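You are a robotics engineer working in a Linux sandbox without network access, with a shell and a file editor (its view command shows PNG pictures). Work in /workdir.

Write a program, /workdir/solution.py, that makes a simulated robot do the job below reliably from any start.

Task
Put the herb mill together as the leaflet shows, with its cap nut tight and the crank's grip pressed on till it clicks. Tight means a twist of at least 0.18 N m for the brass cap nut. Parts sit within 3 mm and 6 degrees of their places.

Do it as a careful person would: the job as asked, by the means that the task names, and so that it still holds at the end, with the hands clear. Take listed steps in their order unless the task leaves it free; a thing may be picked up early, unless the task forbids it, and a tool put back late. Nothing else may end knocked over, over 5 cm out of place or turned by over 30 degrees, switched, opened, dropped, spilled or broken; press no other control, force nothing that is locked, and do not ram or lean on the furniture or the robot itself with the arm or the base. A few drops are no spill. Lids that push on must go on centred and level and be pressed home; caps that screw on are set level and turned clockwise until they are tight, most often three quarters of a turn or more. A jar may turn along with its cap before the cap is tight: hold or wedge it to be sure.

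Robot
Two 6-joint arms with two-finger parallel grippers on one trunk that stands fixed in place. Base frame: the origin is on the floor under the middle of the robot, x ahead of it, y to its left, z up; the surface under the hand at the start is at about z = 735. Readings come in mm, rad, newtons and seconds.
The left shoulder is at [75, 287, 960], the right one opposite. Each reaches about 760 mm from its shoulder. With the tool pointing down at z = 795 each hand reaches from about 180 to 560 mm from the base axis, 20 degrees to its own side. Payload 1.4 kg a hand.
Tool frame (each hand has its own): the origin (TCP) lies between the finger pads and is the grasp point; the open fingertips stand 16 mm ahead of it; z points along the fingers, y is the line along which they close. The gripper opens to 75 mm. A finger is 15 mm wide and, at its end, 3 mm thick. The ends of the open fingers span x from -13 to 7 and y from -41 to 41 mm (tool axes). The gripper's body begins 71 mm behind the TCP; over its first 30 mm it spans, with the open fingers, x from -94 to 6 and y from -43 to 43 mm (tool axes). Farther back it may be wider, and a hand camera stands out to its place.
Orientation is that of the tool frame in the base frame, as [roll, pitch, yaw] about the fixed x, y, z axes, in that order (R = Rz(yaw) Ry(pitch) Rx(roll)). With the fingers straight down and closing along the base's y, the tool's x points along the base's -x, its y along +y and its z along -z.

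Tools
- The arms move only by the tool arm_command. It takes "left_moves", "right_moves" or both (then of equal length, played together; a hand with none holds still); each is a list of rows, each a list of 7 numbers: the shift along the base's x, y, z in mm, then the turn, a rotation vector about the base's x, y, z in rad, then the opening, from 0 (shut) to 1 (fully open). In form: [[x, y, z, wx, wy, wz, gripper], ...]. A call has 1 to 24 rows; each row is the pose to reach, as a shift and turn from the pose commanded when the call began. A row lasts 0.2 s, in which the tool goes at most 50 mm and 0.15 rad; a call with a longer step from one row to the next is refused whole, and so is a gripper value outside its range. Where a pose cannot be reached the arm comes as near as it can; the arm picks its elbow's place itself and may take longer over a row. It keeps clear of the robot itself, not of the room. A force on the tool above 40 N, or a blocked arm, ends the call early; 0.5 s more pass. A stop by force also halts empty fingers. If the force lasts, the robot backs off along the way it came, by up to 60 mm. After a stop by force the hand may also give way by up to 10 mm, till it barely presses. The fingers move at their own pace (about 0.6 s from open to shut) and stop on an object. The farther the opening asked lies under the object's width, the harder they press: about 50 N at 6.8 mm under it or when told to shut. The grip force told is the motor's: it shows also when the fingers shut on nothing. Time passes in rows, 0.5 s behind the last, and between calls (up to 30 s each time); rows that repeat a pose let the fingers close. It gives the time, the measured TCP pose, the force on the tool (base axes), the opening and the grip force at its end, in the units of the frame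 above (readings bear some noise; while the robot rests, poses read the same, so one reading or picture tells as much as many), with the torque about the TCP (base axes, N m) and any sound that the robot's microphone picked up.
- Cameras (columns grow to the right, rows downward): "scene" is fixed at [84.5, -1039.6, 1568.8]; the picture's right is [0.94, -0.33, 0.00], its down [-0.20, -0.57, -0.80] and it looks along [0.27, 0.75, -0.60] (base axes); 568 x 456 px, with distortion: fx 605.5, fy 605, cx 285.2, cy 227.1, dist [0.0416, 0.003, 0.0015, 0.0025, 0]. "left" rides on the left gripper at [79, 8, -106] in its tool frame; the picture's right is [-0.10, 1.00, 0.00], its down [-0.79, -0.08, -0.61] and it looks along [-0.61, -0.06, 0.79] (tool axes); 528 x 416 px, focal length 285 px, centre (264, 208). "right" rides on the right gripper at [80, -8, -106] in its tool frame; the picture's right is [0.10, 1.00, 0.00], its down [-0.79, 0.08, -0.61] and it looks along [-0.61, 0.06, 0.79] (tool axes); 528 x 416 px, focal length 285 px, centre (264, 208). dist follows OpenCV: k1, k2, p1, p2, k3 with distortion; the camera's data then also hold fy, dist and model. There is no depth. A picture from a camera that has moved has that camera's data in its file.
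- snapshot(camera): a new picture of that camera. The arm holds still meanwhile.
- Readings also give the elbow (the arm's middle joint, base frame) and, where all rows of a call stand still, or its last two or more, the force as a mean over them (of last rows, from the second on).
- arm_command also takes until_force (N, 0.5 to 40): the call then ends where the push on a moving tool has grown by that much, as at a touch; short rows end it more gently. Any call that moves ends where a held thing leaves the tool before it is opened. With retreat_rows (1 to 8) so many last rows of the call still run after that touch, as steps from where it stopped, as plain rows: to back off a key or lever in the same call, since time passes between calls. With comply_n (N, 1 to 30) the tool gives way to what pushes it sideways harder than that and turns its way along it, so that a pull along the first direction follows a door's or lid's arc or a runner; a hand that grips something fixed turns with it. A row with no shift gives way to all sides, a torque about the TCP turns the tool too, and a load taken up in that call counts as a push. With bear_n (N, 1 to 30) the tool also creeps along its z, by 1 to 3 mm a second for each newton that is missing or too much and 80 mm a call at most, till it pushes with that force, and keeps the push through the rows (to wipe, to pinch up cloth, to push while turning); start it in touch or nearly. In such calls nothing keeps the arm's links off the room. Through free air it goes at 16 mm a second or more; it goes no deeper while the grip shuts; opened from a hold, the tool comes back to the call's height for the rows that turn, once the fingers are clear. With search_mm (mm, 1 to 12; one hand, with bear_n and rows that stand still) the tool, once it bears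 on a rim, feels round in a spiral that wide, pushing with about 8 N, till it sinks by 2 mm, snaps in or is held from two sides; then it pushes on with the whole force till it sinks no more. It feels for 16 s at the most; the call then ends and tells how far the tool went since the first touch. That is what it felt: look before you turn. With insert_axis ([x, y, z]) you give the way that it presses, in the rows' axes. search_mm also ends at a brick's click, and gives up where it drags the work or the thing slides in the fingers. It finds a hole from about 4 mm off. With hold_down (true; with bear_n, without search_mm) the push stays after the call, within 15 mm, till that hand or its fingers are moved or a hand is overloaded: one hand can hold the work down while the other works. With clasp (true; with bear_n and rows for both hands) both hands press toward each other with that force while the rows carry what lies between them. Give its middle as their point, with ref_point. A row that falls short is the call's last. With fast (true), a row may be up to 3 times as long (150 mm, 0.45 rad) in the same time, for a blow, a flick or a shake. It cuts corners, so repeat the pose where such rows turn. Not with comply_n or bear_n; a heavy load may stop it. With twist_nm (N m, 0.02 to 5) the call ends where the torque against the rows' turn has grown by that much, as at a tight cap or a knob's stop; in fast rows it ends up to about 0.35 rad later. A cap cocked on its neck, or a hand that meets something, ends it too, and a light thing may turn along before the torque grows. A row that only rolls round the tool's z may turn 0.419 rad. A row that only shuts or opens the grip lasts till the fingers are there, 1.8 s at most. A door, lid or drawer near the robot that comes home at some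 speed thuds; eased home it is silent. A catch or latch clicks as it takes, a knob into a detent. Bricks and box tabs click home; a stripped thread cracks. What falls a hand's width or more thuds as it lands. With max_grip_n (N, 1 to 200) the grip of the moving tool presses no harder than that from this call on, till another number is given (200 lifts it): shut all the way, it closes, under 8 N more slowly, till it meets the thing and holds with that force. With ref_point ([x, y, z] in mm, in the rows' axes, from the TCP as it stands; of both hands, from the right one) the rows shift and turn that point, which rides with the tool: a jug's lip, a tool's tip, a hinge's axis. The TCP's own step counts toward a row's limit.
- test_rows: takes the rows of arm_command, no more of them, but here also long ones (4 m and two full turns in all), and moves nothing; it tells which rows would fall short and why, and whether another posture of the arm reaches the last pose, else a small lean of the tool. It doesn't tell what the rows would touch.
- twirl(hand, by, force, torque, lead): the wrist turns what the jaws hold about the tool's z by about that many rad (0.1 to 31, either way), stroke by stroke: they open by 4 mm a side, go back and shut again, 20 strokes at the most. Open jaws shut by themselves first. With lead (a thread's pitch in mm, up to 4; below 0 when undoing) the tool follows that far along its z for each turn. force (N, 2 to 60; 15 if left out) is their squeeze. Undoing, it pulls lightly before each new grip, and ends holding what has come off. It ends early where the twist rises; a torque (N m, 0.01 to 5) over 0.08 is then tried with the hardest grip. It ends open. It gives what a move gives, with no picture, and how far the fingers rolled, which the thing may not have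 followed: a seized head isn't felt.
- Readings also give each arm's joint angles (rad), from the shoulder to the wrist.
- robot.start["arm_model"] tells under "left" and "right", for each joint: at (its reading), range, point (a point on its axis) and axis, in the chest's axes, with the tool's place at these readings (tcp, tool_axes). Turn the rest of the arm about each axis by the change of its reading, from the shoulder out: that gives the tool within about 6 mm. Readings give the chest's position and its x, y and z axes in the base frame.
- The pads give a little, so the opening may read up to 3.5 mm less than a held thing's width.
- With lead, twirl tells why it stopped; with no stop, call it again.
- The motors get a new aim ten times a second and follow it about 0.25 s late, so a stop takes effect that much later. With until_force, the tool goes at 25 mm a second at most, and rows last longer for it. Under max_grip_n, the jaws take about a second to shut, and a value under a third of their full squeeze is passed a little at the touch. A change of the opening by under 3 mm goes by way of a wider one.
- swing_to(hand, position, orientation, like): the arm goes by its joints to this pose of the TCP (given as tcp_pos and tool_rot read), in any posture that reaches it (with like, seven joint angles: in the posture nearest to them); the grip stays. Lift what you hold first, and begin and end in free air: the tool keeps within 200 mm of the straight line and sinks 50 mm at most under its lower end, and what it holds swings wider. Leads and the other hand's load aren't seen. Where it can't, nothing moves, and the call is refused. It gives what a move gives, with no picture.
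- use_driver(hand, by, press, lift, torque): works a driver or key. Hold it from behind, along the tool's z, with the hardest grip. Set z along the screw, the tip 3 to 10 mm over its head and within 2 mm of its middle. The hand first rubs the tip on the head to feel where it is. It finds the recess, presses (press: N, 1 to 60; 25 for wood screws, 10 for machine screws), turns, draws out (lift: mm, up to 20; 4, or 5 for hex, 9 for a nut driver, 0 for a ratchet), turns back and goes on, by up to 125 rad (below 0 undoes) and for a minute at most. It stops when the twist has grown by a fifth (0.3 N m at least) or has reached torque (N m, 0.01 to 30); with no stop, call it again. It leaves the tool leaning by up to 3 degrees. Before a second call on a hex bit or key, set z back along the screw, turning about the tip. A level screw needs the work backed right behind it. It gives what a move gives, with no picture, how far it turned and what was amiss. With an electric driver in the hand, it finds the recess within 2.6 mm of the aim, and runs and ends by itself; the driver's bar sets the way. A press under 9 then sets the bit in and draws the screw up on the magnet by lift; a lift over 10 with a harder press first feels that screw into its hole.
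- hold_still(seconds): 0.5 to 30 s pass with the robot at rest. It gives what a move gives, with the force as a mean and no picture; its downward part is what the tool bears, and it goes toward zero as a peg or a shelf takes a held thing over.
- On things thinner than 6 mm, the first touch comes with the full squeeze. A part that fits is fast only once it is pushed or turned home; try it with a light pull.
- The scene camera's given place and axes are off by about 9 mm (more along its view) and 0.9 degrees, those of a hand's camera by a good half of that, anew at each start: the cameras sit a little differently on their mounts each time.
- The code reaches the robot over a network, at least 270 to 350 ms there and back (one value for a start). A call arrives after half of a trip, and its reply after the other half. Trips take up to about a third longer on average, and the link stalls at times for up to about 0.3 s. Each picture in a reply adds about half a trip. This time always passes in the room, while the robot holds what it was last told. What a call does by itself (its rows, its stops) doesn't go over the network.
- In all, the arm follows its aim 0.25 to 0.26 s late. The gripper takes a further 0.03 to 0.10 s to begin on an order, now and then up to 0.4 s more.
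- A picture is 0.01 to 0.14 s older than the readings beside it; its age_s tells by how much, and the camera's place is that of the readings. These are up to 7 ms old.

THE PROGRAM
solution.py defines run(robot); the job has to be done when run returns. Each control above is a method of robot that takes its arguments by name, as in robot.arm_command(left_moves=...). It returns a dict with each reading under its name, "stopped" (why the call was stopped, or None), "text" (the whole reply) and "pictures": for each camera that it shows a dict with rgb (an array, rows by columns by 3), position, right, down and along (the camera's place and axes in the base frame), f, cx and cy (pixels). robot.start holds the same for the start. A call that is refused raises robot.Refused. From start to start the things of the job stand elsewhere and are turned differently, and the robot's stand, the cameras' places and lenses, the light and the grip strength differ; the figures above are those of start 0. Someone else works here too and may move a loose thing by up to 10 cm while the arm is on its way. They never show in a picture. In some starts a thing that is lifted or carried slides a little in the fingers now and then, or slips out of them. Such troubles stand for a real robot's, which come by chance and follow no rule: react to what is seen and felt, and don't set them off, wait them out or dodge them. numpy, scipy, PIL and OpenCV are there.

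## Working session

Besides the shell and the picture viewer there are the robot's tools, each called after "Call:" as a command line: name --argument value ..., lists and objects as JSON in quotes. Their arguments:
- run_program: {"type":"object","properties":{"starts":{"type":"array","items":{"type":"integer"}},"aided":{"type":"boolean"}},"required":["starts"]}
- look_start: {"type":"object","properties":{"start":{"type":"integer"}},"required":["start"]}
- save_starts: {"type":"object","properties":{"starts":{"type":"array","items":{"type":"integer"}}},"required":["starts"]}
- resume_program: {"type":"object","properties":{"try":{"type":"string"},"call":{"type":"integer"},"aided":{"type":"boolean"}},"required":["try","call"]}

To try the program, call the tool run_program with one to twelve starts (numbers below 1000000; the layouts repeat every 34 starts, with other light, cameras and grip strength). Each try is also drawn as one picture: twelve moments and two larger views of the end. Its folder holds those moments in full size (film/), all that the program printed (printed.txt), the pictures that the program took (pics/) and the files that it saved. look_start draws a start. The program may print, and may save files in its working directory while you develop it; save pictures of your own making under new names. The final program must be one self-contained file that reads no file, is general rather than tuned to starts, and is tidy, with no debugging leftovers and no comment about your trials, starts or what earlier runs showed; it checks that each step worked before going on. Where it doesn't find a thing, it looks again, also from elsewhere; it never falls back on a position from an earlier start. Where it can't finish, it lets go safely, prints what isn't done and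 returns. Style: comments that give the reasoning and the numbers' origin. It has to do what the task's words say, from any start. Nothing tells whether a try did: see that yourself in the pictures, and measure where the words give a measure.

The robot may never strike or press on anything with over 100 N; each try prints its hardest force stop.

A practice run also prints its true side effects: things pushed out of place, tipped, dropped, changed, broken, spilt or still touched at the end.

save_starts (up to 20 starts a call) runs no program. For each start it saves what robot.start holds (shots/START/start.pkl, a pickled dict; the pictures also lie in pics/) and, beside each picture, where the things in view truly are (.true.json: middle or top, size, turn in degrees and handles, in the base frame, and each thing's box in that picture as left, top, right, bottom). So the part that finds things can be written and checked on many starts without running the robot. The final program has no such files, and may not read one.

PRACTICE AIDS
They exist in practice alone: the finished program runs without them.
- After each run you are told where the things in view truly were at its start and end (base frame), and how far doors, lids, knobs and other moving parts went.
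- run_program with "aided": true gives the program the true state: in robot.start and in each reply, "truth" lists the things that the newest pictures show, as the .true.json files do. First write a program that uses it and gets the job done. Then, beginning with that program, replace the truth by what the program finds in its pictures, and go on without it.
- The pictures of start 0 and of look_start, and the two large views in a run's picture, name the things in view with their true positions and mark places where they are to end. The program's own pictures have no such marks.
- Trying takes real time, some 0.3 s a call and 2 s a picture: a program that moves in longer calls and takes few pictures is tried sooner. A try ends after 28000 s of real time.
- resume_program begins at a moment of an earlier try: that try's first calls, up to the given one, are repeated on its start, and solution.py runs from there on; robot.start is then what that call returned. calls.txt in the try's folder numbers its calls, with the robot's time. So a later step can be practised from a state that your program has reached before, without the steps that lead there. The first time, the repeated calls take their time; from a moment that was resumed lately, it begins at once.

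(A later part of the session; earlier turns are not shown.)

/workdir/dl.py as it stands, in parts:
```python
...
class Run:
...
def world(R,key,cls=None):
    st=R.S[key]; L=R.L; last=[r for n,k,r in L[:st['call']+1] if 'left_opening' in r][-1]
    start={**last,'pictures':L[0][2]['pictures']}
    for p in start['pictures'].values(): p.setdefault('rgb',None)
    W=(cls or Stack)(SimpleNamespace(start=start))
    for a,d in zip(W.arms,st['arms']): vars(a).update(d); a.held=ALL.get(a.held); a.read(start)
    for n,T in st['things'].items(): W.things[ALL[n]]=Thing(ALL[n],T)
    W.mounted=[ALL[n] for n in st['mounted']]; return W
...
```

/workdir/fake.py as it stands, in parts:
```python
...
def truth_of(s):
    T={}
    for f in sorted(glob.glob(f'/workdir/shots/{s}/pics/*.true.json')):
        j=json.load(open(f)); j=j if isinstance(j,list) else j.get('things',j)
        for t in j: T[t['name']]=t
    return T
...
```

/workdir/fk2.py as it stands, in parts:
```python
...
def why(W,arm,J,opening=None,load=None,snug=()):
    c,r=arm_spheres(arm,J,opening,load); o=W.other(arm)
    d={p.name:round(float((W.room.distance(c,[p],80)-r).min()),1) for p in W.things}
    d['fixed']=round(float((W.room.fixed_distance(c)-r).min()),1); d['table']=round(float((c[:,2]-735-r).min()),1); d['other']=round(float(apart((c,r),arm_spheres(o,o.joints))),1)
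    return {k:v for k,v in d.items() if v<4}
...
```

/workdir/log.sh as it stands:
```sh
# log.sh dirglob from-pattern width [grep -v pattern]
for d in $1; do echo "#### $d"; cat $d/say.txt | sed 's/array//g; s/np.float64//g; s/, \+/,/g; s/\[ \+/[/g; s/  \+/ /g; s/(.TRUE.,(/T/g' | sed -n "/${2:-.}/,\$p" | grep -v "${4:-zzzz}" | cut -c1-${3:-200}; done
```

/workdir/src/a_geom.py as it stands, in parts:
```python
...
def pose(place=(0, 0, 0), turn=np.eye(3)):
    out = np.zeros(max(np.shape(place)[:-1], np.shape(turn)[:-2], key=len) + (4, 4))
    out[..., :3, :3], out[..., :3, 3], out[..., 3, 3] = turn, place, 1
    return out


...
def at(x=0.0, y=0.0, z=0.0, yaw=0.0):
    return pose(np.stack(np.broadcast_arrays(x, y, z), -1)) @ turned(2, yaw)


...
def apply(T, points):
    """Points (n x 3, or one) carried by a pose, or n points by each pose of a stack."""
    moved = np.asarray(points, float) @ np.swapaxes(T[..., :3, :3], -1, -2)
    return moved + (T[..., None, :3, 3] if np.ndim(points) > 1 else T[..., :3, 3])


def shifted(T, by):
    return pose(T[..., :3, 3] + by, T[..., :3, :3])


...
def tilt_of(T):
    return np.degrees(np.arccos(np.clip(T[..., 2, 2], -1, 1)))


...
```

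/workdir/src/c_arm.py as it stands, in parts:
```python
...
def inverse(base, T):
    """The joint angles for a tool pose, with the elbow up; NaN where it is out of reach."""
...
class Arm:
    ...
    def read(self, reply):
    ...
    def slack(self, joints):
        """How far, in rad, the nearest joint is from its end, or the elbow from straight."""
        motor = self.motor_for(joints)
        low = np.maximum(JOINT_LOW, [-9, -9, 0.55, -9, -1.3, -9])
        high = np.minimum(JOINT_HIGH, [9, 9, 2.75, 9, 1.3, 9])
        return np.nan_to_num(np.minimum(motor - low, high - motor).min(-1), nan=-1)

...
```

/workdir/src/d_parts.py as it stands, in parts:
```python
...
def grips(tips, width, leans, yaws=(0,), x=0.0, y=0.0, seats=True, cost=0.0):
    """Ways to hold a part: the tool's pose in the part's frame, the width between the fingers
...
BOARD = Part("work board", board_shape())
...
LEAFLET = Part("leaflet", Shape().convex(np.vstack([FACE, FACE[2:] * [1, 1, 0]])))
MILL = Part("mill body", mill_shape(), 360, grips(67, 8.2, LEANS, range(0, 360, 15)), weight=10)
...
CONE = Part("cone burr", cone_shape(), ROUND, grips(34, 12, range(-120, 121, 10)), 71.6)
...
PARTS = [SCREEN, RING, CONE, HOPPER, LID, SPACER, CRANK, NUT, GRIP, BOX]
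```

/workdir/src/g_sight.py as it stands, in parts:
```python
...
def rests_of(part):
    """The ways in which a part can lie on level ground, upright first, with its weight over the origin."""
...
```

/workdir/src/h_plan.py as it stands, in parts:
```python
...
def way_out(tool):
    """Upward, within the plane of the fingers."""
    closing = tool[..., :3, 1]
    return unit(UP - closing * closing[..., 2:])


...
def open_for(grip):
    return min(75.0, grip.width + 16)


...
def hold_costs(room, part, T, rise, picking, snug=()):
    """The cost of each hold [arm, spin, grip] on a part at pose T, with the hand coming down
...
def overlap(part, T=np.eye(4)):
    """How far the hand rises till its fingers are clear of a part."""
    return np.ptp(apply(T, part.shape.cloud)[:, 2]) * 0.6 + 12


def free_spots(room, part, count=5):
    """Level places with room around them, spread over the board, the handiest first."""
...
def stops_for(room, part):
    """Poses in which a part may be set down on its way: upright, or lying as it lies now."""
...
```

```bash
cd /workdir; export OPENBLAS_NUM_THREADS=1; cat > /tmp/a.py <<'E'
exec(open('/workdir/fake.py').read().split("if __name__")[0])
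for s in range(34):
    T=truth_of(s); b=T.get('mill work board')
    o=[f"{n}:{t['tilt']}@{t['centre']}" for n,t in T.items() if t.get('tilt',0)>1 and 'leaflet' not in n]
    if b: o+=[f"edge {n} {t['centre'][0]-b['centre'][0]:.0f},{t['centre'][1]-b['centre'][1]:.0f}" for n,t in T.items() if n in [p.name for p in PARTS] and (abs(t['centre'][0]-b['centre'][0])>140 or abs(t['centre'][1]-b['centre'][1])>385)]
    if o: print(s,o)
for P in PARTS: print(P.name,[(int(tilt_of(T)),round(apply(T,P.balance)[2],1)) for T in rests_of(P)],P.balance)
E
python3 /tmp/a.py; sh log.sh 'runs/042_start18' 'STEP setting' 170 | head -30;  sh log.sh 'runs/042_start14' 'STEP putting the crank in' 150 'aim\|found off\|square\|crept' | head -24
```

```text
0 ['mill body:3@[507.0, -101.0, 785.0]', 'ring burr:13@[534.0, 104.0, 756.0]', 'hopper lid:8@[542.0, -257.0, 753.0]', 'crank:19@[206.0, -70.0, 754.0]', 'edge ring burr 166,158', 'edge cone burr -174,132', 'edge hopper lid 174,-203', 'edge crank -162,-16', 'edge crank grip -165,-241']
1 ['red hopper:12@[525.0, 115.0, 766.0]', 'edge ring burr 150,320', 'edge red hopper 168,177', 'edge hopper lid 147,-156', 'edge brass cap nut 197,18']
2 ['edge ring burr 58,389']
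3 ['mill body:5@[576.0, -154.0, 783.0]', 'brass cap nut:43@[571.0, -294.0, 748.0]', 'edge brass cap nut 160,-160', 'edge crank grip 186,-249']
4 ['hopper lid:9@[629.0, -345.0, 754.0]', 'edge hopper lid 168,-311', 'edge white spacer 186,218', 'edge brass cap nut 177,-62']
5 ['mill body:2@[545.0, -46.0, 785.0]', 'red hopper:11@[582.0, 214.0, 766.0]', 'crank:8@[337.0, -309.0, 762.0]', 'edge red hopper 171,248', 'edge brass cap nut 175,-287']
6 ['mill body:5@[509.0, 9.0, 784.0]']
7 ['edge cone burr 149,256']
8 ['edge white spacer -4,392', 'edge crank grip 162,-267']
9 ['brass screen:17@[256.0, 202.0, 750.0]', 'red hopper:14@[572.0, 307.0, 768.0]', 'edge brass screen -155,186', 'edge red hopper 161,291', 'edge brass cap nut 187,-172', 'edge crank grip -148,-332']
10 ['mill body:5@[563.0, 87.0, 784.0]', 'crank:26@[326.0, -190.0, 760.0]']
11 ['red hopper:13@[525.0, 81.0, 767.0]', 'edge cone burr 186,76', 'edge red hopper 164,215', 'edge white spacer 146,-43', 'edge crank grip 186,-97']
12 ['crank:19@[341.0, -215.0, 764.0]', 'edge hopper lid 150,-148', 'edge crank grip 143,-350']
13 ['mill body:5@[628.0, -119.0, 784.0]', 'red hopper:16@[619.0, 297.0, 768.0]', 'edge ring burr -4,388', 'edge red hopper 158,331', 'edge white spacer -147,113', 'edge crank grip 189,-274']
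14 ['catch box:11@[628.0, -112.0, 761.0]', 'brass cap nut:17@[300.0, -248.0, 747.0]', 'edge catch box 167,-128', 'edge brass cap nut -161,-264']
15 ['edge brass screen 206,82', 'edge crank grip 167,-233']
17 ['hopper lid:10@[623.0, -38.0, 755.0]', 'edge hopper lid 162,-154', 'edge brass cap nut 198,-323']
18 ['cone burr:97@[575.0, 150.0, 745.0]', 'edge cone burr 207,272', 'edge brass cap nut 152,-344']
19 ['edge brass cap nut 144,-329']
20 ['mill body:5@[632.0, -22.0, 783.0]', 'edge brass screen 205,137', 'edge red hopper 145,331', 'edge hopper lid 239,-318']
21 ['edge crank grip 186,-203']
22 ['crank:10@[294.0, -242.0, 763.0]', 'edge brass cap nut 199,-261']
23 ['edge crank 178,-260']
24 ['mill body:5@[592.0, 34.0, 782.0]', 'red hopper:14@[572.0, 290.0, 767.0]', 'hopper lid:7@[592.0, -169.0, 753.0]', 'edge red hopper 161,224', 'edge hopper lid 181,-235', 'edge white spacer -171,135', 'edge crank -166,-147']
25 ['mill body:2@[605.0, -104.0, 785.0]', 'edge red hopper 157,259', 'edge hopper lid 180,-185']
26 ['red hopper:15@[268.0, 325.0, 768.0]', 'hopper lid:9@[484.0, 43.0, 754.0]', 'crank:10@[200.0, -353.0, 761.0]', 'edge red hopper -45,412', 'edge hopper lid 171,130']
27 ['brass screen:16@[255.0, 158.0, 749.0]', 'ring burr:11@[583.0, 59.0, 755.0]', 'edge brass screen -156,242', 'edge ring burr 172,143', 'edge cone burr -13,392', 'edge white spacer 181,-110', 'edge brass cap nut 235,-310']
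28 ['cone burr:97@[592.0, 248.0, 745.0]', 'edge cone burr 231,232', 'edge crank grip 162,-176']
29 ['mill body:2@[565.0, -61.0, 784.0]', 'hopper lid:8@[597.0, -300.0, 753.0]', 'edge hopper lid 173,-233']
30 ['mill body:6@[574.0, 4.0, 784.0]', 'red hopper:11@[579.0, 323.0, 766.0]', 'hopper lid:8@[599.0, -183.0, 753.0]', 'edge red hopper 161,331', 'edge hopper lid 181,-175']
31 ['crank:6@[631.0, -309.0, 753.0]', 'edge brass screen 201,151', 'edge white spacer 216,214', 'edge crank 186,-211']
32 ['mill body:3@[574.0, -123.0, 786.0]']
33 ['brass cap nut:18@[250.0, -145.0, 747.0]', 'edge white spacer -143,111', 'edge catch box -143,-164', 'edge brass cap nut -161,-61']
brass screen [(0, np.float64(3.6)), (179, np.float64(10.4))] [ 0.  -0.   3.6]
ring burr [(0, np.float64(14.9)), (179, np.float64(15.6)), (90, np.float64(27.3))] [-0.  -0.  14.9]
cone burr [(0, np.float64(27.3)), (97, np.float64(13.8))] [-0.   0.  27.3]
red hopper [(0, np.float64(24.9)), (68, np.float64(38.0)), (180, np.float64(26.3))] [ 0.  -0.  24.9]
hopper lid [(0, np.float64(6.4)), (180, np.float64(18.6))] [-0.  -0.   6.4]
white spacer [(0, np.float64(7.0)), (90, np.float64(10.8)), (180, np.float64(7.0))] [-0. -0.  7.]
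crank [(0, np.float64(4.5)), (166, np.float64(12.7)), (90, np.float64(10.6)), (90, np.float64(10.6))] [33.3 -0.   4.5]
brass cap nut [(0, np.float64(9.1)), (90, np.float64(13.0)), (169, np.float64(10.3))] [0.  0.  9.1]
crank grip [(0, np.float64(18.1)), (87, np.float64(13.3)), (180, np.float64(17.1))] [ 0.  -0.  18.1]
catch box [(0, np.float64(15.5)), (90, np.float64(31.7)), (178, np.float64(22.5)), (90, np.float64(31.7))] [-0.  25.3 15.5]
#### runs/042_start18
[74 257/55] STEP setting up the mill body
[74 258/56] station [430. 200. 744.] ['brass screen','cone burr']
[74 260/57] == brass screen left lean 0 final True 0.00 [317.6 3.3 744. ]
[77 284/57] found off by [-1. 0.2 0.3 0. -0.7 -0. ]
[82 297/58] crept left [0. 0. -2.5 -6.9 0. 2.3]
[88 312/58] took [0.1 0.4 -0.8 -1. 1.5 -0.2] 15.80
[90 319/58] lifted 0.7542579 [0.1 1.3 0.3 -0.3 -0.2 -0.1]
[97 358/68] TROUBLE no hand can take the cone burr from where it lies to where it belongs
[106 384/69] seen cone burr 0.53 (([571.9,141.8,743.5]),13,96) ('TRUE',[575.0,150.0,745.0],95.0,97)
[110 393/71] seen cone burr 0.55 (([572.1,140.5,741.3]),10,96) ('TRUE',[575.0,150.0,745.0],95.0,97)
[110 402/80] TROUBLE no hand can take the cone burr from where it lies to where it belongs
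[119 435/90] seen cone burr 0.47 (([569.6,143.4,741.9]),13,96) ('TRUE',[575.0,150.0,745.0],95.0,97)
[123 452/93] seen cone burr 0.37 (([570.8,142.8,740.9]),10,97) ('TRUE',[575.0,150.0,745.0],95.0,97)
[123 461/102] TROUBLE no hand can take the cone burr from where it lies to where it belongs
[132 494/110] seen cone burr 0.45 (([572.1,142.6,742.7]),9,96) ('TRUE',[575.0,150.0,745.0],95.0,97)
[136 511/112] seen cone burr 0.39 (([571.3,142.7,742. ]),10,95) ('TRUE',[575.0,150.0,745.0],95.0,97)
[136 522/122] TROUBLE no hand can take the cone burr from where it lies to where it belongs
[145 551/131] seen cone burr 0.40 (([564.3,143.3,744.9]),9,97) ('TRUE',[575.0,150.0,745.0],95.0,97)
[149 568/134] seen cone burr 0.44 (([565.3,143.2,742.9]),10,96) ('TRUE',[575.0,150.0,745.0],95.0,97)
[149 577/143] TROUBLE no hand can take the cone burr from where it lies to where it belongs
[158 599/144] seen cone burr 0.58 (([571.4,139.3,739.8]),11,96) ('TRUE',[575.0,150.0,745.0],95.0,97)
[162 612/148] seen cone burr 0.27 (([575. ,154.3,744.2]),6,95) ('TRUE',[575.0,150.0,745.0],95.0,97)
[191 674/161] seen cone burr 0.41 (([571. ,141.9,745.2]),11,95) ('TRUE',[575.0,150.0,745.0],95.0,97)
[196 699/164] seen cone burr 0.47 (([571.9,141.9,741.1]),14,97) ('TRUE',[575.0,150.0,745.0],95.0,97)
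[196 708/173] TROUBLE no hand can take the cone burr from where it lies to where it belongs
[199 719/173] GAVE UP setting up the mill body no hand can take the cone burr from where it lies to where it belongs
[203 726/173] END ('creen',(([-132.8,80.1,-58. ]),13.0,0)) (' burr',(([-231.3,-78.8,-61.2]),16.0,0)) (' burr',(([144.9,150.6,-126.3]),80.0,97)) ('opper',(([-164.1,206.5,-
#### runs/042_start14
[814 2242/285] STEP putting the crank in place
[827 2282/298] == crank right lean 30 final True 10.19 [401.2 137. 905.6]
[830 2298/298] TROUBLE the crank is not where it was
[855 2357/302] seen crank 0.98 (([535.5,-260.1,739.5]),-147,173) ('TRUE',[535.0,-274.0,757.0],-64.0,0)
[859 2369/304] seen crank 1.09 (([535.8,-259.3,738. ]),105,178) ('TRUE',[535.0,-274.0,757.0],-64.0,0)
[859 2380/316] TROUBLE no hand can take the crank from where it lies to where it belongs
[882 2444/319] seen crank 1.06 (([537.4,-259.7,756.1]),-61,1) ('TRUE',[535.0,-274.0,757.0],-64.0,0)
[886 2452/321] seen crank 1.03 (([537.3,-259.5,755. ]),-61,0) ('TRUE',[535.0,-274.0,757.0],-64.0,0)
[886 2464/333] == crank right lean 0 final False 17.10 [332.6 -49.2 744. ]
[897 2505/333] took [0.3 -0.3 -0.3 1.4 -1.8 0.4] 20.50
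[899 2511/334] lifted 0.8516003 [-0.2 -0.1 -0.4 0. 0.3 0.2]
[906 2536/334] == crank left lean 0 final True 4.48 [400.9 136.7 906.9]
[925 2587/335] took [-0.8 -0.4 -1.4 0.5 0. 0.3] 23.00
[927 2591/335] lifted 0.88967973 [0.1 -0.1 0. 0. 0.1 0.5]
[969 2824/343] pressed [1. 0.4 -0.7 0.8 0.6 0. ] [2. -1.6 1.9] {'body': 80} T[29.7,1.4,2.5]),0.0,1)
[973 2839/344] sits? crank 0.90 0.51 [0.6 -0.4 0.5 0.3 -0.7 0. ] T[34.6,0.7,-4.5]),1.0,14)
[973 2839/344] STEP putting the brass cap nut in place
[973 2839/345] == brass cap nut left lean 40 final True 5.75 [402.8 137.8 923. ]
[987 2865/346] took [1.1 0.4 -0.7 0.9 1. -0.4] 26.10
[989 2869/346] lifted 0.82039344 [-0.4 -0.1 -0. -0.1 -0.3 0.2]
[1012 2957/356] pressed [-0.3 -0.5 0.6 -0.5 -0.4 -0. ] [3.8 -4.8 3.4] {'rank': 82,'body': 91,' nut': 82} T[-0.7,-0.7,6.2]),125.0,1)
[1017 2973/358] sits? brass cap nut 0.90 0.43 [-0.2 -0.5 0.4 -2.9 1.3 -0. ] T[0. ,0. ,6.2]),125.0,0)
[1017 2973/358] STEP tightening the cap nut
```

```bash
cd /workdir; export OPENBLAS_NUM_THREADS=1; cat > /tmp/a.py <<'E'
exec(open('/workdir/dl.py').read())
exec('def why'+open('/workdir/fk2.py').read().split('def why')[1])
R=Run('runs/042_start18'); print(list(R.S))
W=world(R,'end',Job); T=W.things[CONE].pose; print(T, W.things[BOARD].pose[:3,3], W.things[LEAFLET].pose[:3,3], W.things[MILL].pose[:3,3])
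c=hold_costs(W.room,CONE,T,overlap(CONE,T),True); print(np.isfinite(c).sum())
for a,s,k in zip(*np.nonzero(np.isfinite(c))): print(a,s,CONE.grips[k].lean,round(c[a,s,k],1))
a=W.arms[0]
for si,sp in enumerate(CONE.spins):
  for g in CONE.grips:
    t=T@sp@g.tool
    if abs(t[2,1])>0.3 or t[2,2]>-0.6: continue
    J=inverse(a.base,np.array([t,shifted(t,overlap(CONE,T)*way_out(t)),t@at(z=-70)])); s=a.slack(J)
    if s.min()>-0.1: print(si,g.lean,'tilt',round(t[2,1],2),s,[why(W,a,j,open_for(g),snug=(CONE,)) if not np.isnan(j).any() else None for j in J])
E
python3 /tmp/a.py 2>&1 | head -50
```

```text
['finding the parts', 'setting up the mill body', 'end']
[[ -0.1   0.    1.  516.8]
 [  0.2   1.   -0.  142.5]
 [ -1.    0.2  -0.1 752.1]
 [  0.    0.    0.    1. ]] [ 358.6 -125.6  735. ] [ 756.2 -138.9  734.8] [468.8 -37.9 742.8]
3
0 0 120 8.4
0 23 110 5.5
0 23 120 6.0
0 110 tilt 0.19 [0.1 0.  0.1] [{'table': 1.3}, {}, {}]
0 120 tilt 0.19 [0.6 0.6 0.7] [{'table': 1.0}, {}, {}]
23 110 tilt -0.07 [0.4 0.4 0.5] [{'table': 3.3}, {}, {}]
23 120 tilt -0.07 [0.8 0.8 0.9] [{'table': 3.0}, {}, {}]
```

```bash
cd /workdir; export OPENBLAS_NUM_THREADS=1; cat >> /tmp/a.py <<'E'
W.room.reserved.append(at(430,200,744,-135))
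print(free_spots(W.room,CONE)); S=stops_for(W.room,CONE); print(len(S))
for X in S[:14]:
    c=hold_costs(W.room,CONE,X,overlap(CONE),False); print(X[:3,3],int(tilt_of(X)),[(int(a),CONE.grips[k].lean) for a,k in zip(*np.nonzero(np.isfinite(c.min(1))))][-4:])
for p,t in W.things.items(): print(p.name,t.pose[:3,3])
E
python3 /tmp/a.py 2>&1 | tail -32
```

```text
0 120 tilt 0.19 [0.6 0.6 0.7] [{'table': 1.0}, {}, {}]
23 110 tilt -0.07 [0.4 0.4 0.5] [{'table': 3.3}, {}, {}]
23 120 tilt -0.07 [0.8 0.8 0.9] [{'table': 3.0}, {}, {}]
[array([ 427.5, -193.7,  743.9]), array([ 433.8, -413.6,  743.8])]
26
[ 427.5 -193.7  744. ] 0 [(1, 20), (1, 30), (1, 40), (1, 50)]
[ 372.5 -192.9  761.1] 97 [(1, 90), (1, 100), (1, 110), (1, 120)]
[ 379.4 -220.5  761.1] 97 [(1, 90), (1, 100), (1, 110), (1, 120)]
[ 399.3 -241.   761.1] 97 [(1, 90), (1, 100), (1, 110), (1, 120)]
[ 426.7 -248.8  761.1] 97 [(1, 90), (1, 100), (1, 110), (1, 120)]
[ 454.4 -241.8  761.1] 97 [(1, 90), (1, 100), (1, 110), (1, 120)]
[ 474.8 -221.9  761.1] 97 [(1, -90), (1, -80), (1, -70), (1, -60)]
[ 482.6 -194.5  761.1] 97 [(1, -100), (1, -90), (1, -80), (1, -70)]
[ 475.6 -166.9  761.1] 97 [(1, -100), (1, -90), (1, -80), (1, -70)]
[ 455.7 -146.4  761.1] 97 [(1, -100), (1, -90), (1, -80), (1, -70)]
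[ 428.3 -138.6  761.1] 97 [(1, 80), (1, 90), (1, 100), (1, 110)]
[ 400.7 -145.6  761.1] 97 [(1, 90), (1, 100), (1, 110), (1, 120)]
[ 380.2 -165.5  761.1] 97 [(1, 90), (1, 100), (1, 110), (1, 120)]
[ 433.8 -413.6  744. ] 0 [(1, 20), (1, 30), (1, 40), (1, 50)]
work board [ 358.6 -125.6  735. ]
leaflet [ 756.2 -138.9  734.8]
red hopper [258.6 122.4 744.1]
mill body [468.8 -37.9 742.8]
hopper lid [ 485.7 -294.5  742.3]
catch box [ 276.9 -276.8  744.1]
brass screen [318.1   3.5 744. ]
crank [ 303.4 -487.5  742.8]
ring burr [ 261.8 -169.1  744. ]
cone burr [516.8 142.5 752.1]
brass cap nut [ 505.3 -472.9  742.7]
white spacer [298.4 -71.4 744. ]
crank grip [ 353.3 -432.4  744. ]
```

```bash
cd /workdir; cat src/e_view.py | sed -n 1,200p; sh log.sh 'runs/042_start13 runs/042_start0' 'STEP putting the catch' 170 'crept\|found off' | grep -v "^.*took\|lifted" | cut -c1-150 | head -48
```

```text
# ---------------------------------------------------------------------------
# Seeing: a shape's edges are laid over a picture and its pose is moved till they fit.
# ---------------------------------------------------------------------------

def spread(sideways, height, tilt, spin):
    """How well a pose is known, as the inverse variances of a nudge: mm, mm, degrees, degrees."""
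    return np.diag(np.r_[sideways, sideways, height, np.radians([tilt, tilt, spin])] ** -2.0)


class View:
    """A hand camera's picture, with the arm's readings at that time."""

    def __init__(self, arm, picture):
        self.arm, self.motor = arm, arm.motor
        self.rgb = np.asarray(picture["rgb"])
        self.focal, self.centre = picture["f"], np.array([picture["cx"], picture["cy"]])
        # The square root evens out the contrast between light and shade.
        self.image = cv2.GaussianBlur(np.sqrt(self.rgb.astype(np.float32)) * 16, (0, 0), 0.6)
        self.pieces = hand_pieces(arm.opening)
        self.blockers = []      # (shape, pose) of other things that may hide an edge
        self.update()

    def update(self):
        """Places the camera as the arm's calibration now has it."""
        self.tool = forward(self.arm.base, true_joints(self.motor, self.arm.errors))
        self.camera = self.tool @ self.arm.mount

    @property
    def eye(self):
        return self.camera[:3, 3]

    def project(self, points):
        local = apply(inv(self.camera), points)
        return self.centre + self.focal * local[..., :2] / np.maximum(local[..., 2:], 1)

    def ray(self, pixel):
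        return unit(np.r_[(pixel - self.centre) / self.focal, 1]) @ self.camera[:3, :3].T

    def shrunk(self, factor):
        """The same picture with fewer pixels, in which a rough guess of an outline still finds its edges."""
        small = copy.copy(self)
        small.rgb = small.image = cv2.resize(self.image, None, fx=1 / factor, fy=1 / factor, interpolation=cv2.INTER_AREA)
        small.focal, small.centre = self.focal / factor, self.centre / factor
        vars(small).pop("edge_maps", None)
        return small

    @cached_property
    def hulls(self):
        stand = apply(inv(self.tool), list(itertools.product(*STAND.T)))
        return [planes_of(piece) for piece in self.pieces + [stand]]

    def add_hand(self, arm):
        """The other hand hides things too."""
        self.hulls = self.hulls + [planes_of(apply(inv(self.tool) @ arm.tool, piece)) for piece in hand_pieces(arm.opening)]

    def shows(self, points):
        """Which points lie in the picture and aren't behind the hand or another thing."""
        pixels = self.project(points)
        shown = ((pixels > 4) & (pixels < np.array(self.rgb.shape[1::-1]) - 4)).all(-1)
        ends, eye = apply(inv(self.tool), points), self.arm.mount[:3, 3]
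        for planes in self.hulls if shown.any() else ():
            start, rate = planes[:, :3] @ eye + planes[:, 3] - 0.8, planes[:, :3] @ (ends[shown] - eye).T
            crossing = -start[:, None] / np.where(np.abs(rate) < 1e-9, 1e-9, rate)
            enter, leave = np.where(rate < 0, crossing, 0).max(0), np.where(rate >= 0, crossing, 1).min(0)
            shown[shown] = enter >= np.minimum(leave, 1)
        rays = unit(points - self.eye)
        for shape, T in self.blockers:
            way = T[:3, :3] @ shape.middle + T[:3, 3] - self.eye
            near = shown & (way @ way - (rays @ way) ** 2 < shape.radius ** 2)
            if near.any():
                back = inv(T)
                shown[near] = ~shape.hides(apply(back, points[near]), apply(back, self.eye))
        return shown

    @cached_property
    def tints(self):
        """Per pixel, the logarithms of red and of blue over green, which shade leaves alone, and of green."""
        return np.log(cv2.GaussianBlur(self.rgb.astype(np.float32), (0, 0), 0.8) + 4) @ np.float32([[1, 0, 0], [-1, -1, 1], [0, 1, 0]])

    @cached_property
    def busy(self):
        """Per pixel, how many edges are near (0 to 1)."""
        return np.minimum(cv2.GaussianBlur(self.edge_maps[::2, 64:-64, 64:-64].mean(0, dtype=np.float32), (0, 0), 5) / 30, 1)

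    def sample(self, image, points):
        """An image's values at those of the points that show, and which these are."""
        shown = self.shows(points)
        col, row = self.project(points[shown]).astype(int).T
        return image[row, col], shown

    def outline(self, shape, T, most=None):
        """A shape's visible edge points (in its own frame) and their planes' normals."""
        points, normals = shape.contour(apply(inv(T), self.eye), most)
        shown = self.shows(apply(T, points))
        return points[shown], normals[shown]

    def across(self, T, normals):
        return unit((normals @ T[:3, :3].T @ self.camera[:3, :3])[:, :2])

    def edges(self, pixels, across, reach):
        """Per point, how far along `across` the likeliest edge lies, and how clear it is (0 to 1)."""
        steps = np.arange(-reach - 1, reach + 1.01, 0.5)
        lines = pixels[:, None] + steps[:, None] * across[:, None] - 0.5
        strip = 0
        for aside in (-1, 0, 1):
            spots = (lines + aside * (across[:, ::-1] * [1, -1])[:, None]).astype(np.float32)
            strip = strip + cv2.remap(self.image, spots, None, cv2.INTER_CUBIC, borderMode=cv2.BORDER_REPLICATE) / 3
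        slope = norm(strip[:, 2:] - strip[:, :-2])
        before, here, after = slope[:, :-2], slope[:, 1:-1], slope[:, 2:]
        peak = (here >= before) & (here > after)
        offset = np.where(peak, steps[2:-2] + 0.25 * (before - after) / np.minimum(before - 2 * here + after, -1e-6), 0)
        clear = peak * here / (here + 8)
        best = np.arange(len(pixels)), (clear * np.exp(-0.5 * (offset / (0.6 * reach)) ** 2)).argmax(1)
        return offset[best], clear[best]

    @cached_property
    def edge_maps(self):
        """For 12 directions, how clearly an edge runs across that direction at each pixel."""
        gx, gy = cv2.Scharr(self.image, -1, 1, 0) / 32, cv2.Scharr(self.image, -1, 0, 1) / 32
        xx, xy, yy = (gx * gx).sum(2), (gx * gy).sum(2), (gy * gy).sum(2)
        slopes = [np.sqrt(np.maximum(xx * c * c + 2 * xy * c * s + yy * s * s, 0))
                  for c, s in [(float(np.cos(a)), float(np.sin(a))) for a in np.arange(12) * np.pi / 12]]
        maps = []
        for k in range(12):
            excess = np.maximum(slopes[k] - slopes[k - 6], 0)
            maps.append(np.pad(cv2.GaussianBlur(excess / (excess + 5) * 255, (0, 0), 1.0).astype(np.uint8), 64))
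        return np.array(maps)

    def slide(self, shape, T, reach):
        """Slides a shape's outline by up to `reach` pixels to where most edges lie under it.
        Gives the match (0 to 1) and the pose shifted across the line of sight."""
        points, normals = self.outline(shape, T, 200)
        if len(points) < 12:
            return 0.0, T
        pick = np.linspace(0, len(points) - 1, min(len(points), 160)).astype(int)
        pixels = self.project(apply(T, points[pick]))
        ways = np.round(heading(self.across(T, normals[pick])) / 15).astype(int) % 12
        total = np.zeros((2 * reach + 1,) * 2, np.float32)
        for (col, row), way in zip(pixels.astype(int) + 64 - reach, ways):
            total += self.edge_maps[way, row:row + 2 * reach + 1, col:col + 2 * reach + 1]
        row, col = np.unravel_index(total.argmax(), total.shape)
        middle = apply(T, points.mean(0))
        ray = self.ray(self.project(middle) + [col - reach, row - reach])
        return total.max() / 255 / len(pick), shifted(T, self.eye + ray * norm(middle - self.eye) - middle)

    def fit(self, shape, T, known, reaches=(4, 3, 2, 1.5, 1.5), expected=None):
        """Moves a pose till the shape's edges lie on those of the picture; `known` holds it near
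        the expected pose. Gives the pose, the share of the outline that fits, and what this
        picture alone says about a nudge from it (normal equations `weight`, `pull`)."""
        expected = T if expected is None else expected
        fit = SimpleNamespace(pose=T, share=0.0, length=0.0, weight=np.zeros((6, 6)), pull=np.zeros(6), view=self)
        stretch = 0.0
        for count, reach in enumerate(reaches):
            if count % 2 == 0:
                points, normals = self.outline(shape, fit.pose)
            if len(points) < 10:
                break
            placed, across = apply(fit.pose, points), self.across(fit.pose, normals)
            spokes = placed - placed.mean(0)
            placed = placed + stretch * spokes
            offset, clear = self.edges(self.project(placed), across, reach)
            local = apply(inv(self.camera), placed)
            scale = self.focal / local[:, 2:]
            slope = np.c_[across, -(across * local[:, :2]).sum(1) / local[:, 2]] * scale @ self.camera[:3, :3].T
            rows = np.c_[slope, np.cross(placed - fit.pose[:3, 3], slope), (slope * spokes).sum(1)]
            # Neighbouring points err alike: 8 pixels of outline count as one reading, good to 0.3 pixels.
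            span = shape.spacing * scale[:, 0]
            weights = clear / (1 + (offset / (0.3 * reach)) ** 2) * span / 8 / 0.3 ** 2
            weight, pull = (rows.T * weights) @ rows, (rows.T * weights) @ offset
            # Blur and glare make an outline up to 0.3 pixels too wide or narrow, so its size is
            # left a little free; otherwise it would be taken for a change in distance.
            stiffness = (0.002 + 0.25 / np.mean(norm(spokes) * scale[:, 0])) ** -2
            own, shared, rest = weight[6, 6] + stiffness, weight[6, :6], pull[6] - stiffness * stretch
            fit.weight, pull = weight[:6, :6] - np.outer(shared, shared) / own, pull[:6] - shared * rest / own
            step = np.linalg.solve(fit.weight + known, pull + known @ gap(expected, fit.pose))
            growth = (rest - shared @ step) / own
            fit.pose, fit.pull, stretch = nudged(fit.pose, step), pull - fit.weight @ step, stretch + growth
            fit.length = span.sum()
            fit.share = np.mean(np.minimum(clear / 0.4, 1) * (np.abs(offset - rows @ np.r_[step, growth]) < 0.7))
        return fit

    def seek(self, shape, T, known, reach, depths=(0,), expected=None):
        """Slides a shape to its likeliest place, at several distances, and fits it there. After a
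        short reach, a fit that stays near T is preferred."""
        points = apply(T, self.outline(shape, T)[0])
        large = len(points) and np.ptp(self.project(points), axis=0).max() > 200
        sight = unit(points.mean(0) - self.eye) if len(points) else UP
        slides = sorted((self.slide(shape, shifted(T, sight * far), reach) for far in depths), key=lambda found: -found[0])
        starts = [(start, 0) for _, start in slides[:2] if reach] + [(T, 0.06)] * (reach <= 10)
        reaches = (9, 7, 5, 4) * bool(large and reach > 10) + (4, 3, 3, 2, 2, 1.5, 1.5)
        fits = [(self.fit(shape, start, known, reaches, T if expected is None else expected), bonus) for start, bonus in starts]
        return max(fits, key=lambda found: found[0].share + found[1])[0]


#### runs/042_start13
[947 3265/260] STEP putting the catch box in place
[947 3269/264] == catch box right lean 0 final False 11.29 [366.8 -87.2 744. ]
[967 3314/266] == catch box left lean 30 final True 4.29 [326.3 230.6 757.4]
[991 3355/268] SLID [-0.8 0.2 -3.3 0.4 0.7 0.2] 0.59016055 0.8209302 T[9.4,-125.5,22.2]),9.0,6)
[997 3372/272] box (-3.3,-14,9,9) [-1.8 -15.1 9. ] [-2.9 -0.8 -0. ] {'body': 88,' box': 80} T[6.7,-115.1,11.2]),10.0,4)
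[1000 3384/275] box (-3.3,-13,-2,9) [-5.4 -7.5 1.7] [-2.2 -0. -0. ] {'body': 91,'rank': 57,' box': 70} T[2.1,-108.2,3.2]),10.0,3)
[1003 3401/277] box (-3.3,2,-2,9) [-8.8 1.7 1.6] [-2.6 -0.1 0. ] {'body': 93,'rank': 58,' box': 77} T[0.3,-99.8,4.2]),11.0,4)
[1007 3431/280] box (3,12,-2,5) [-1.9 2.7 1.5] [-2. 0.1 0. ] {'body': 93,'rank': 52,' box': 78} T[5.2,-98.9,3.2]),10.0,3)
[1012 3452/283] box (-3.3,-14,9,9) [0.4 -11. 9.7] [-3.1 1.4 0. ] {'body': 93,'rank': 53,' box': 74} T[-5.5,-110.7,12.2]),-7.0,4)
[1015 3460/286] box (-3.3,-13,-2,9) [1.2 -8.1 1.5] [-2.2 0.8 -0. ] {'body': 93,'rank': 61,' box': 75} T[-7.1,-108. ,3.2]),-9.0,3)
[1018 3474/289] box (-3.3,2,-2,9) [0.7 0.8 0.2] [-3.7 0.1 -0. ] {'body': 95,'rank': 59,' box': 70} T[-6.1,-99.5,3.2]),-8.0,4)
[1022 3499/291] box (3,12,-2,5) [0.3 13.3 0.1] [-2.4 -0.1 0. ] {'body': 91,'rank': 52,' box': 72} T[-4.6,-87.3,2.2]),-6.0,2)
[1030 3535/301] sits? catch box 0.73 0.35 [0.5 -0.4 -0.2 0.8 0.6 -0. ] T[0.8,-82.8,-0.8]),1.0,4)
[1030 3535/301] STEP pushing the catch box home
[1030 3535/302] push 1.17 [(120,10,-50),(120,10,-50)]
[1033 3561/302] pushed [-6.1 4.8 2.2] [2.6 -30.8 16.6]
[1039 3581/307] sits? catch box 0.90 0.85 [-0.6 -0.9 0.6 -2.8 0.3 0. ] T[0.4,-21.9,-0.8]),0.0,0)
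[1041 3587/307] END ('creen',(([0.7,0.7,0. ]),-147.0,0)) (' burr',(([0. ,0. ,-0.2]),179.0,0)) (' burr',(([1.5,-1.3,0.7]),90.0,1)) ('opper',(([1.4,0.1,
#### runs/042_start0
[1109 3653/341] STEP putting the catch box in place
[1109 3657/345] == catch box right lean 0 final False 11.94 [320. -37.3 744. ]
[1132 3729/347] == catch box left lean 30 final True 4.81 [308.4 203.9 752.4]
[1156 3794/354] box (-3.3,-14,9,9) [-3.2 -14.1 10.2] [-2.8 -0.6 -0. ] {'body': 87,'grip': 44,' box': 74} T[4.7,-116.2,12.2]),11.0,5)
[1157 3797/354] !! arm_command None ["left hand out of reach,approached as far as the arm can: row 2 (row 2: the arm would meet the robot's body; shor
[1159 3802/356] box (-3.3,-13,-2,9) [-2.6 -14. 10.6] [-2.6 -0.7 0. ] {'body': 85,'grip': 47,' box': 74} T[4.7,-116.2,12.2]),11.0,4)
[1160 3806/356] !! arm_command None ["left hand out of reach,approached as far as the arm can: row 7 (row 7: the arm would meet the robot's body; shor
[1162 3811/359] box (-3.3,2,-2,9) [-1.5 0.1 4.8] [-2.3 0.3 -0. ] {'body': 87,'grip': 42,' box': 70} T[6.7,-103.5,6.2]),12.0,4)
[1163 3816/359] !! arm_command None ["left hand out of reach,approached as far as the arm can: row 3 (row 3: the arm would meet the robot's body; shor
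[1166 3833/362] box (3,12,-2,5) [-0.3 2.1 -5.2] [-5.5 0.6 0. ] {'body': 80,'grip': 48,' box': 59} T[7.6,-97.2,0.2]),11.0,1)
[1167 3844/362] !! arm_command None ["left hand out of reach,approached as far as the arm can: row 6 (row 6: the arm would meet the robot's body; shor
[1172 3879/365] box (-3.3,-14,9,9) [1.1 -2.3 23.3] [2.6 -0.9 0. ] {'body': 78,'grip': 49,' box': 70} T[-8. ,-106.2,19.2]),-6.0,2)
[1175 3896/367] box (-3.3,-13,-2,9) [4.2 -5.2 6.1] [-0.6 0.4 0. ] {'body': 85,'grip': 43,' box': 70} T[-3.4,-108.2,5.2]),-7.0,2)
[1178 3914/370] box (-3.3,2,-2,9) [4.3 2.5 2.3] [-2.6 -0.4 0. ] {'body': 83,' box': 68} T[-6.1,-99.4,3.2]),-9.0,3)
[1182 3944/373] box (3,12,-2,5) [5.6 19.1 3.9] [-0.4 -1.8 -0. ] {'body': 80,' box': 73} T[-3.5,-84. ,2.2]),-5.0,1)
[1191 4007/380] sits? catch box 0.62 1.67 [0.8 -1.7 -0.2 0.3 1.2 0. ] T[1.2,-80.1,-0.8]),2.0,4)
[1191 4007/380] STEP pushing the catch box home
[1191 4007/381] push 3.35 [(30,50,-10),(30,50,10)]
[1195 4034/381] pushed [-7.1 7.8 8.3] [15.2 -57.8 9.7]
[1201 4057/385] sits? catch box 0.72 30.60 [-0.4 -30.6 0.5 0.4 -0.3 -0. ] T[-0.5,-51.1,-0.8]),-2.0,0)
[1201 4057/385] TROUBLE the catch box is not all the way in
[1204 4062/385] !! arm_command None ["left hand out of reach,approached as far as the arm can: row 5 (row 5: the arm would meet the robot's body; shor
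[1205 4064/386] push 1.92 [(120,0,-50),(120,10,-50)]
[1208 4077/386] pushed [-0.9 6.9 1.9] [5. -31.4 14.7]
[1214 4097/391] sits? catch box 0.77 1.73 [-0.1 -1.7 0.1 -0.2 1.2 -0. ] T[1.3,-22.3,-0.8]),0.0,0)
[1216 4105/391] END ('creen',(([0.,0.,0.]),-35.0,0)) (' burr',(([0.5,-0.9,-0.2]),178.0,0)) (' burr',(([1.4,-0.4,0.7]),-7.0,2)) ('opper',(([1.4,-0.4,-0
```

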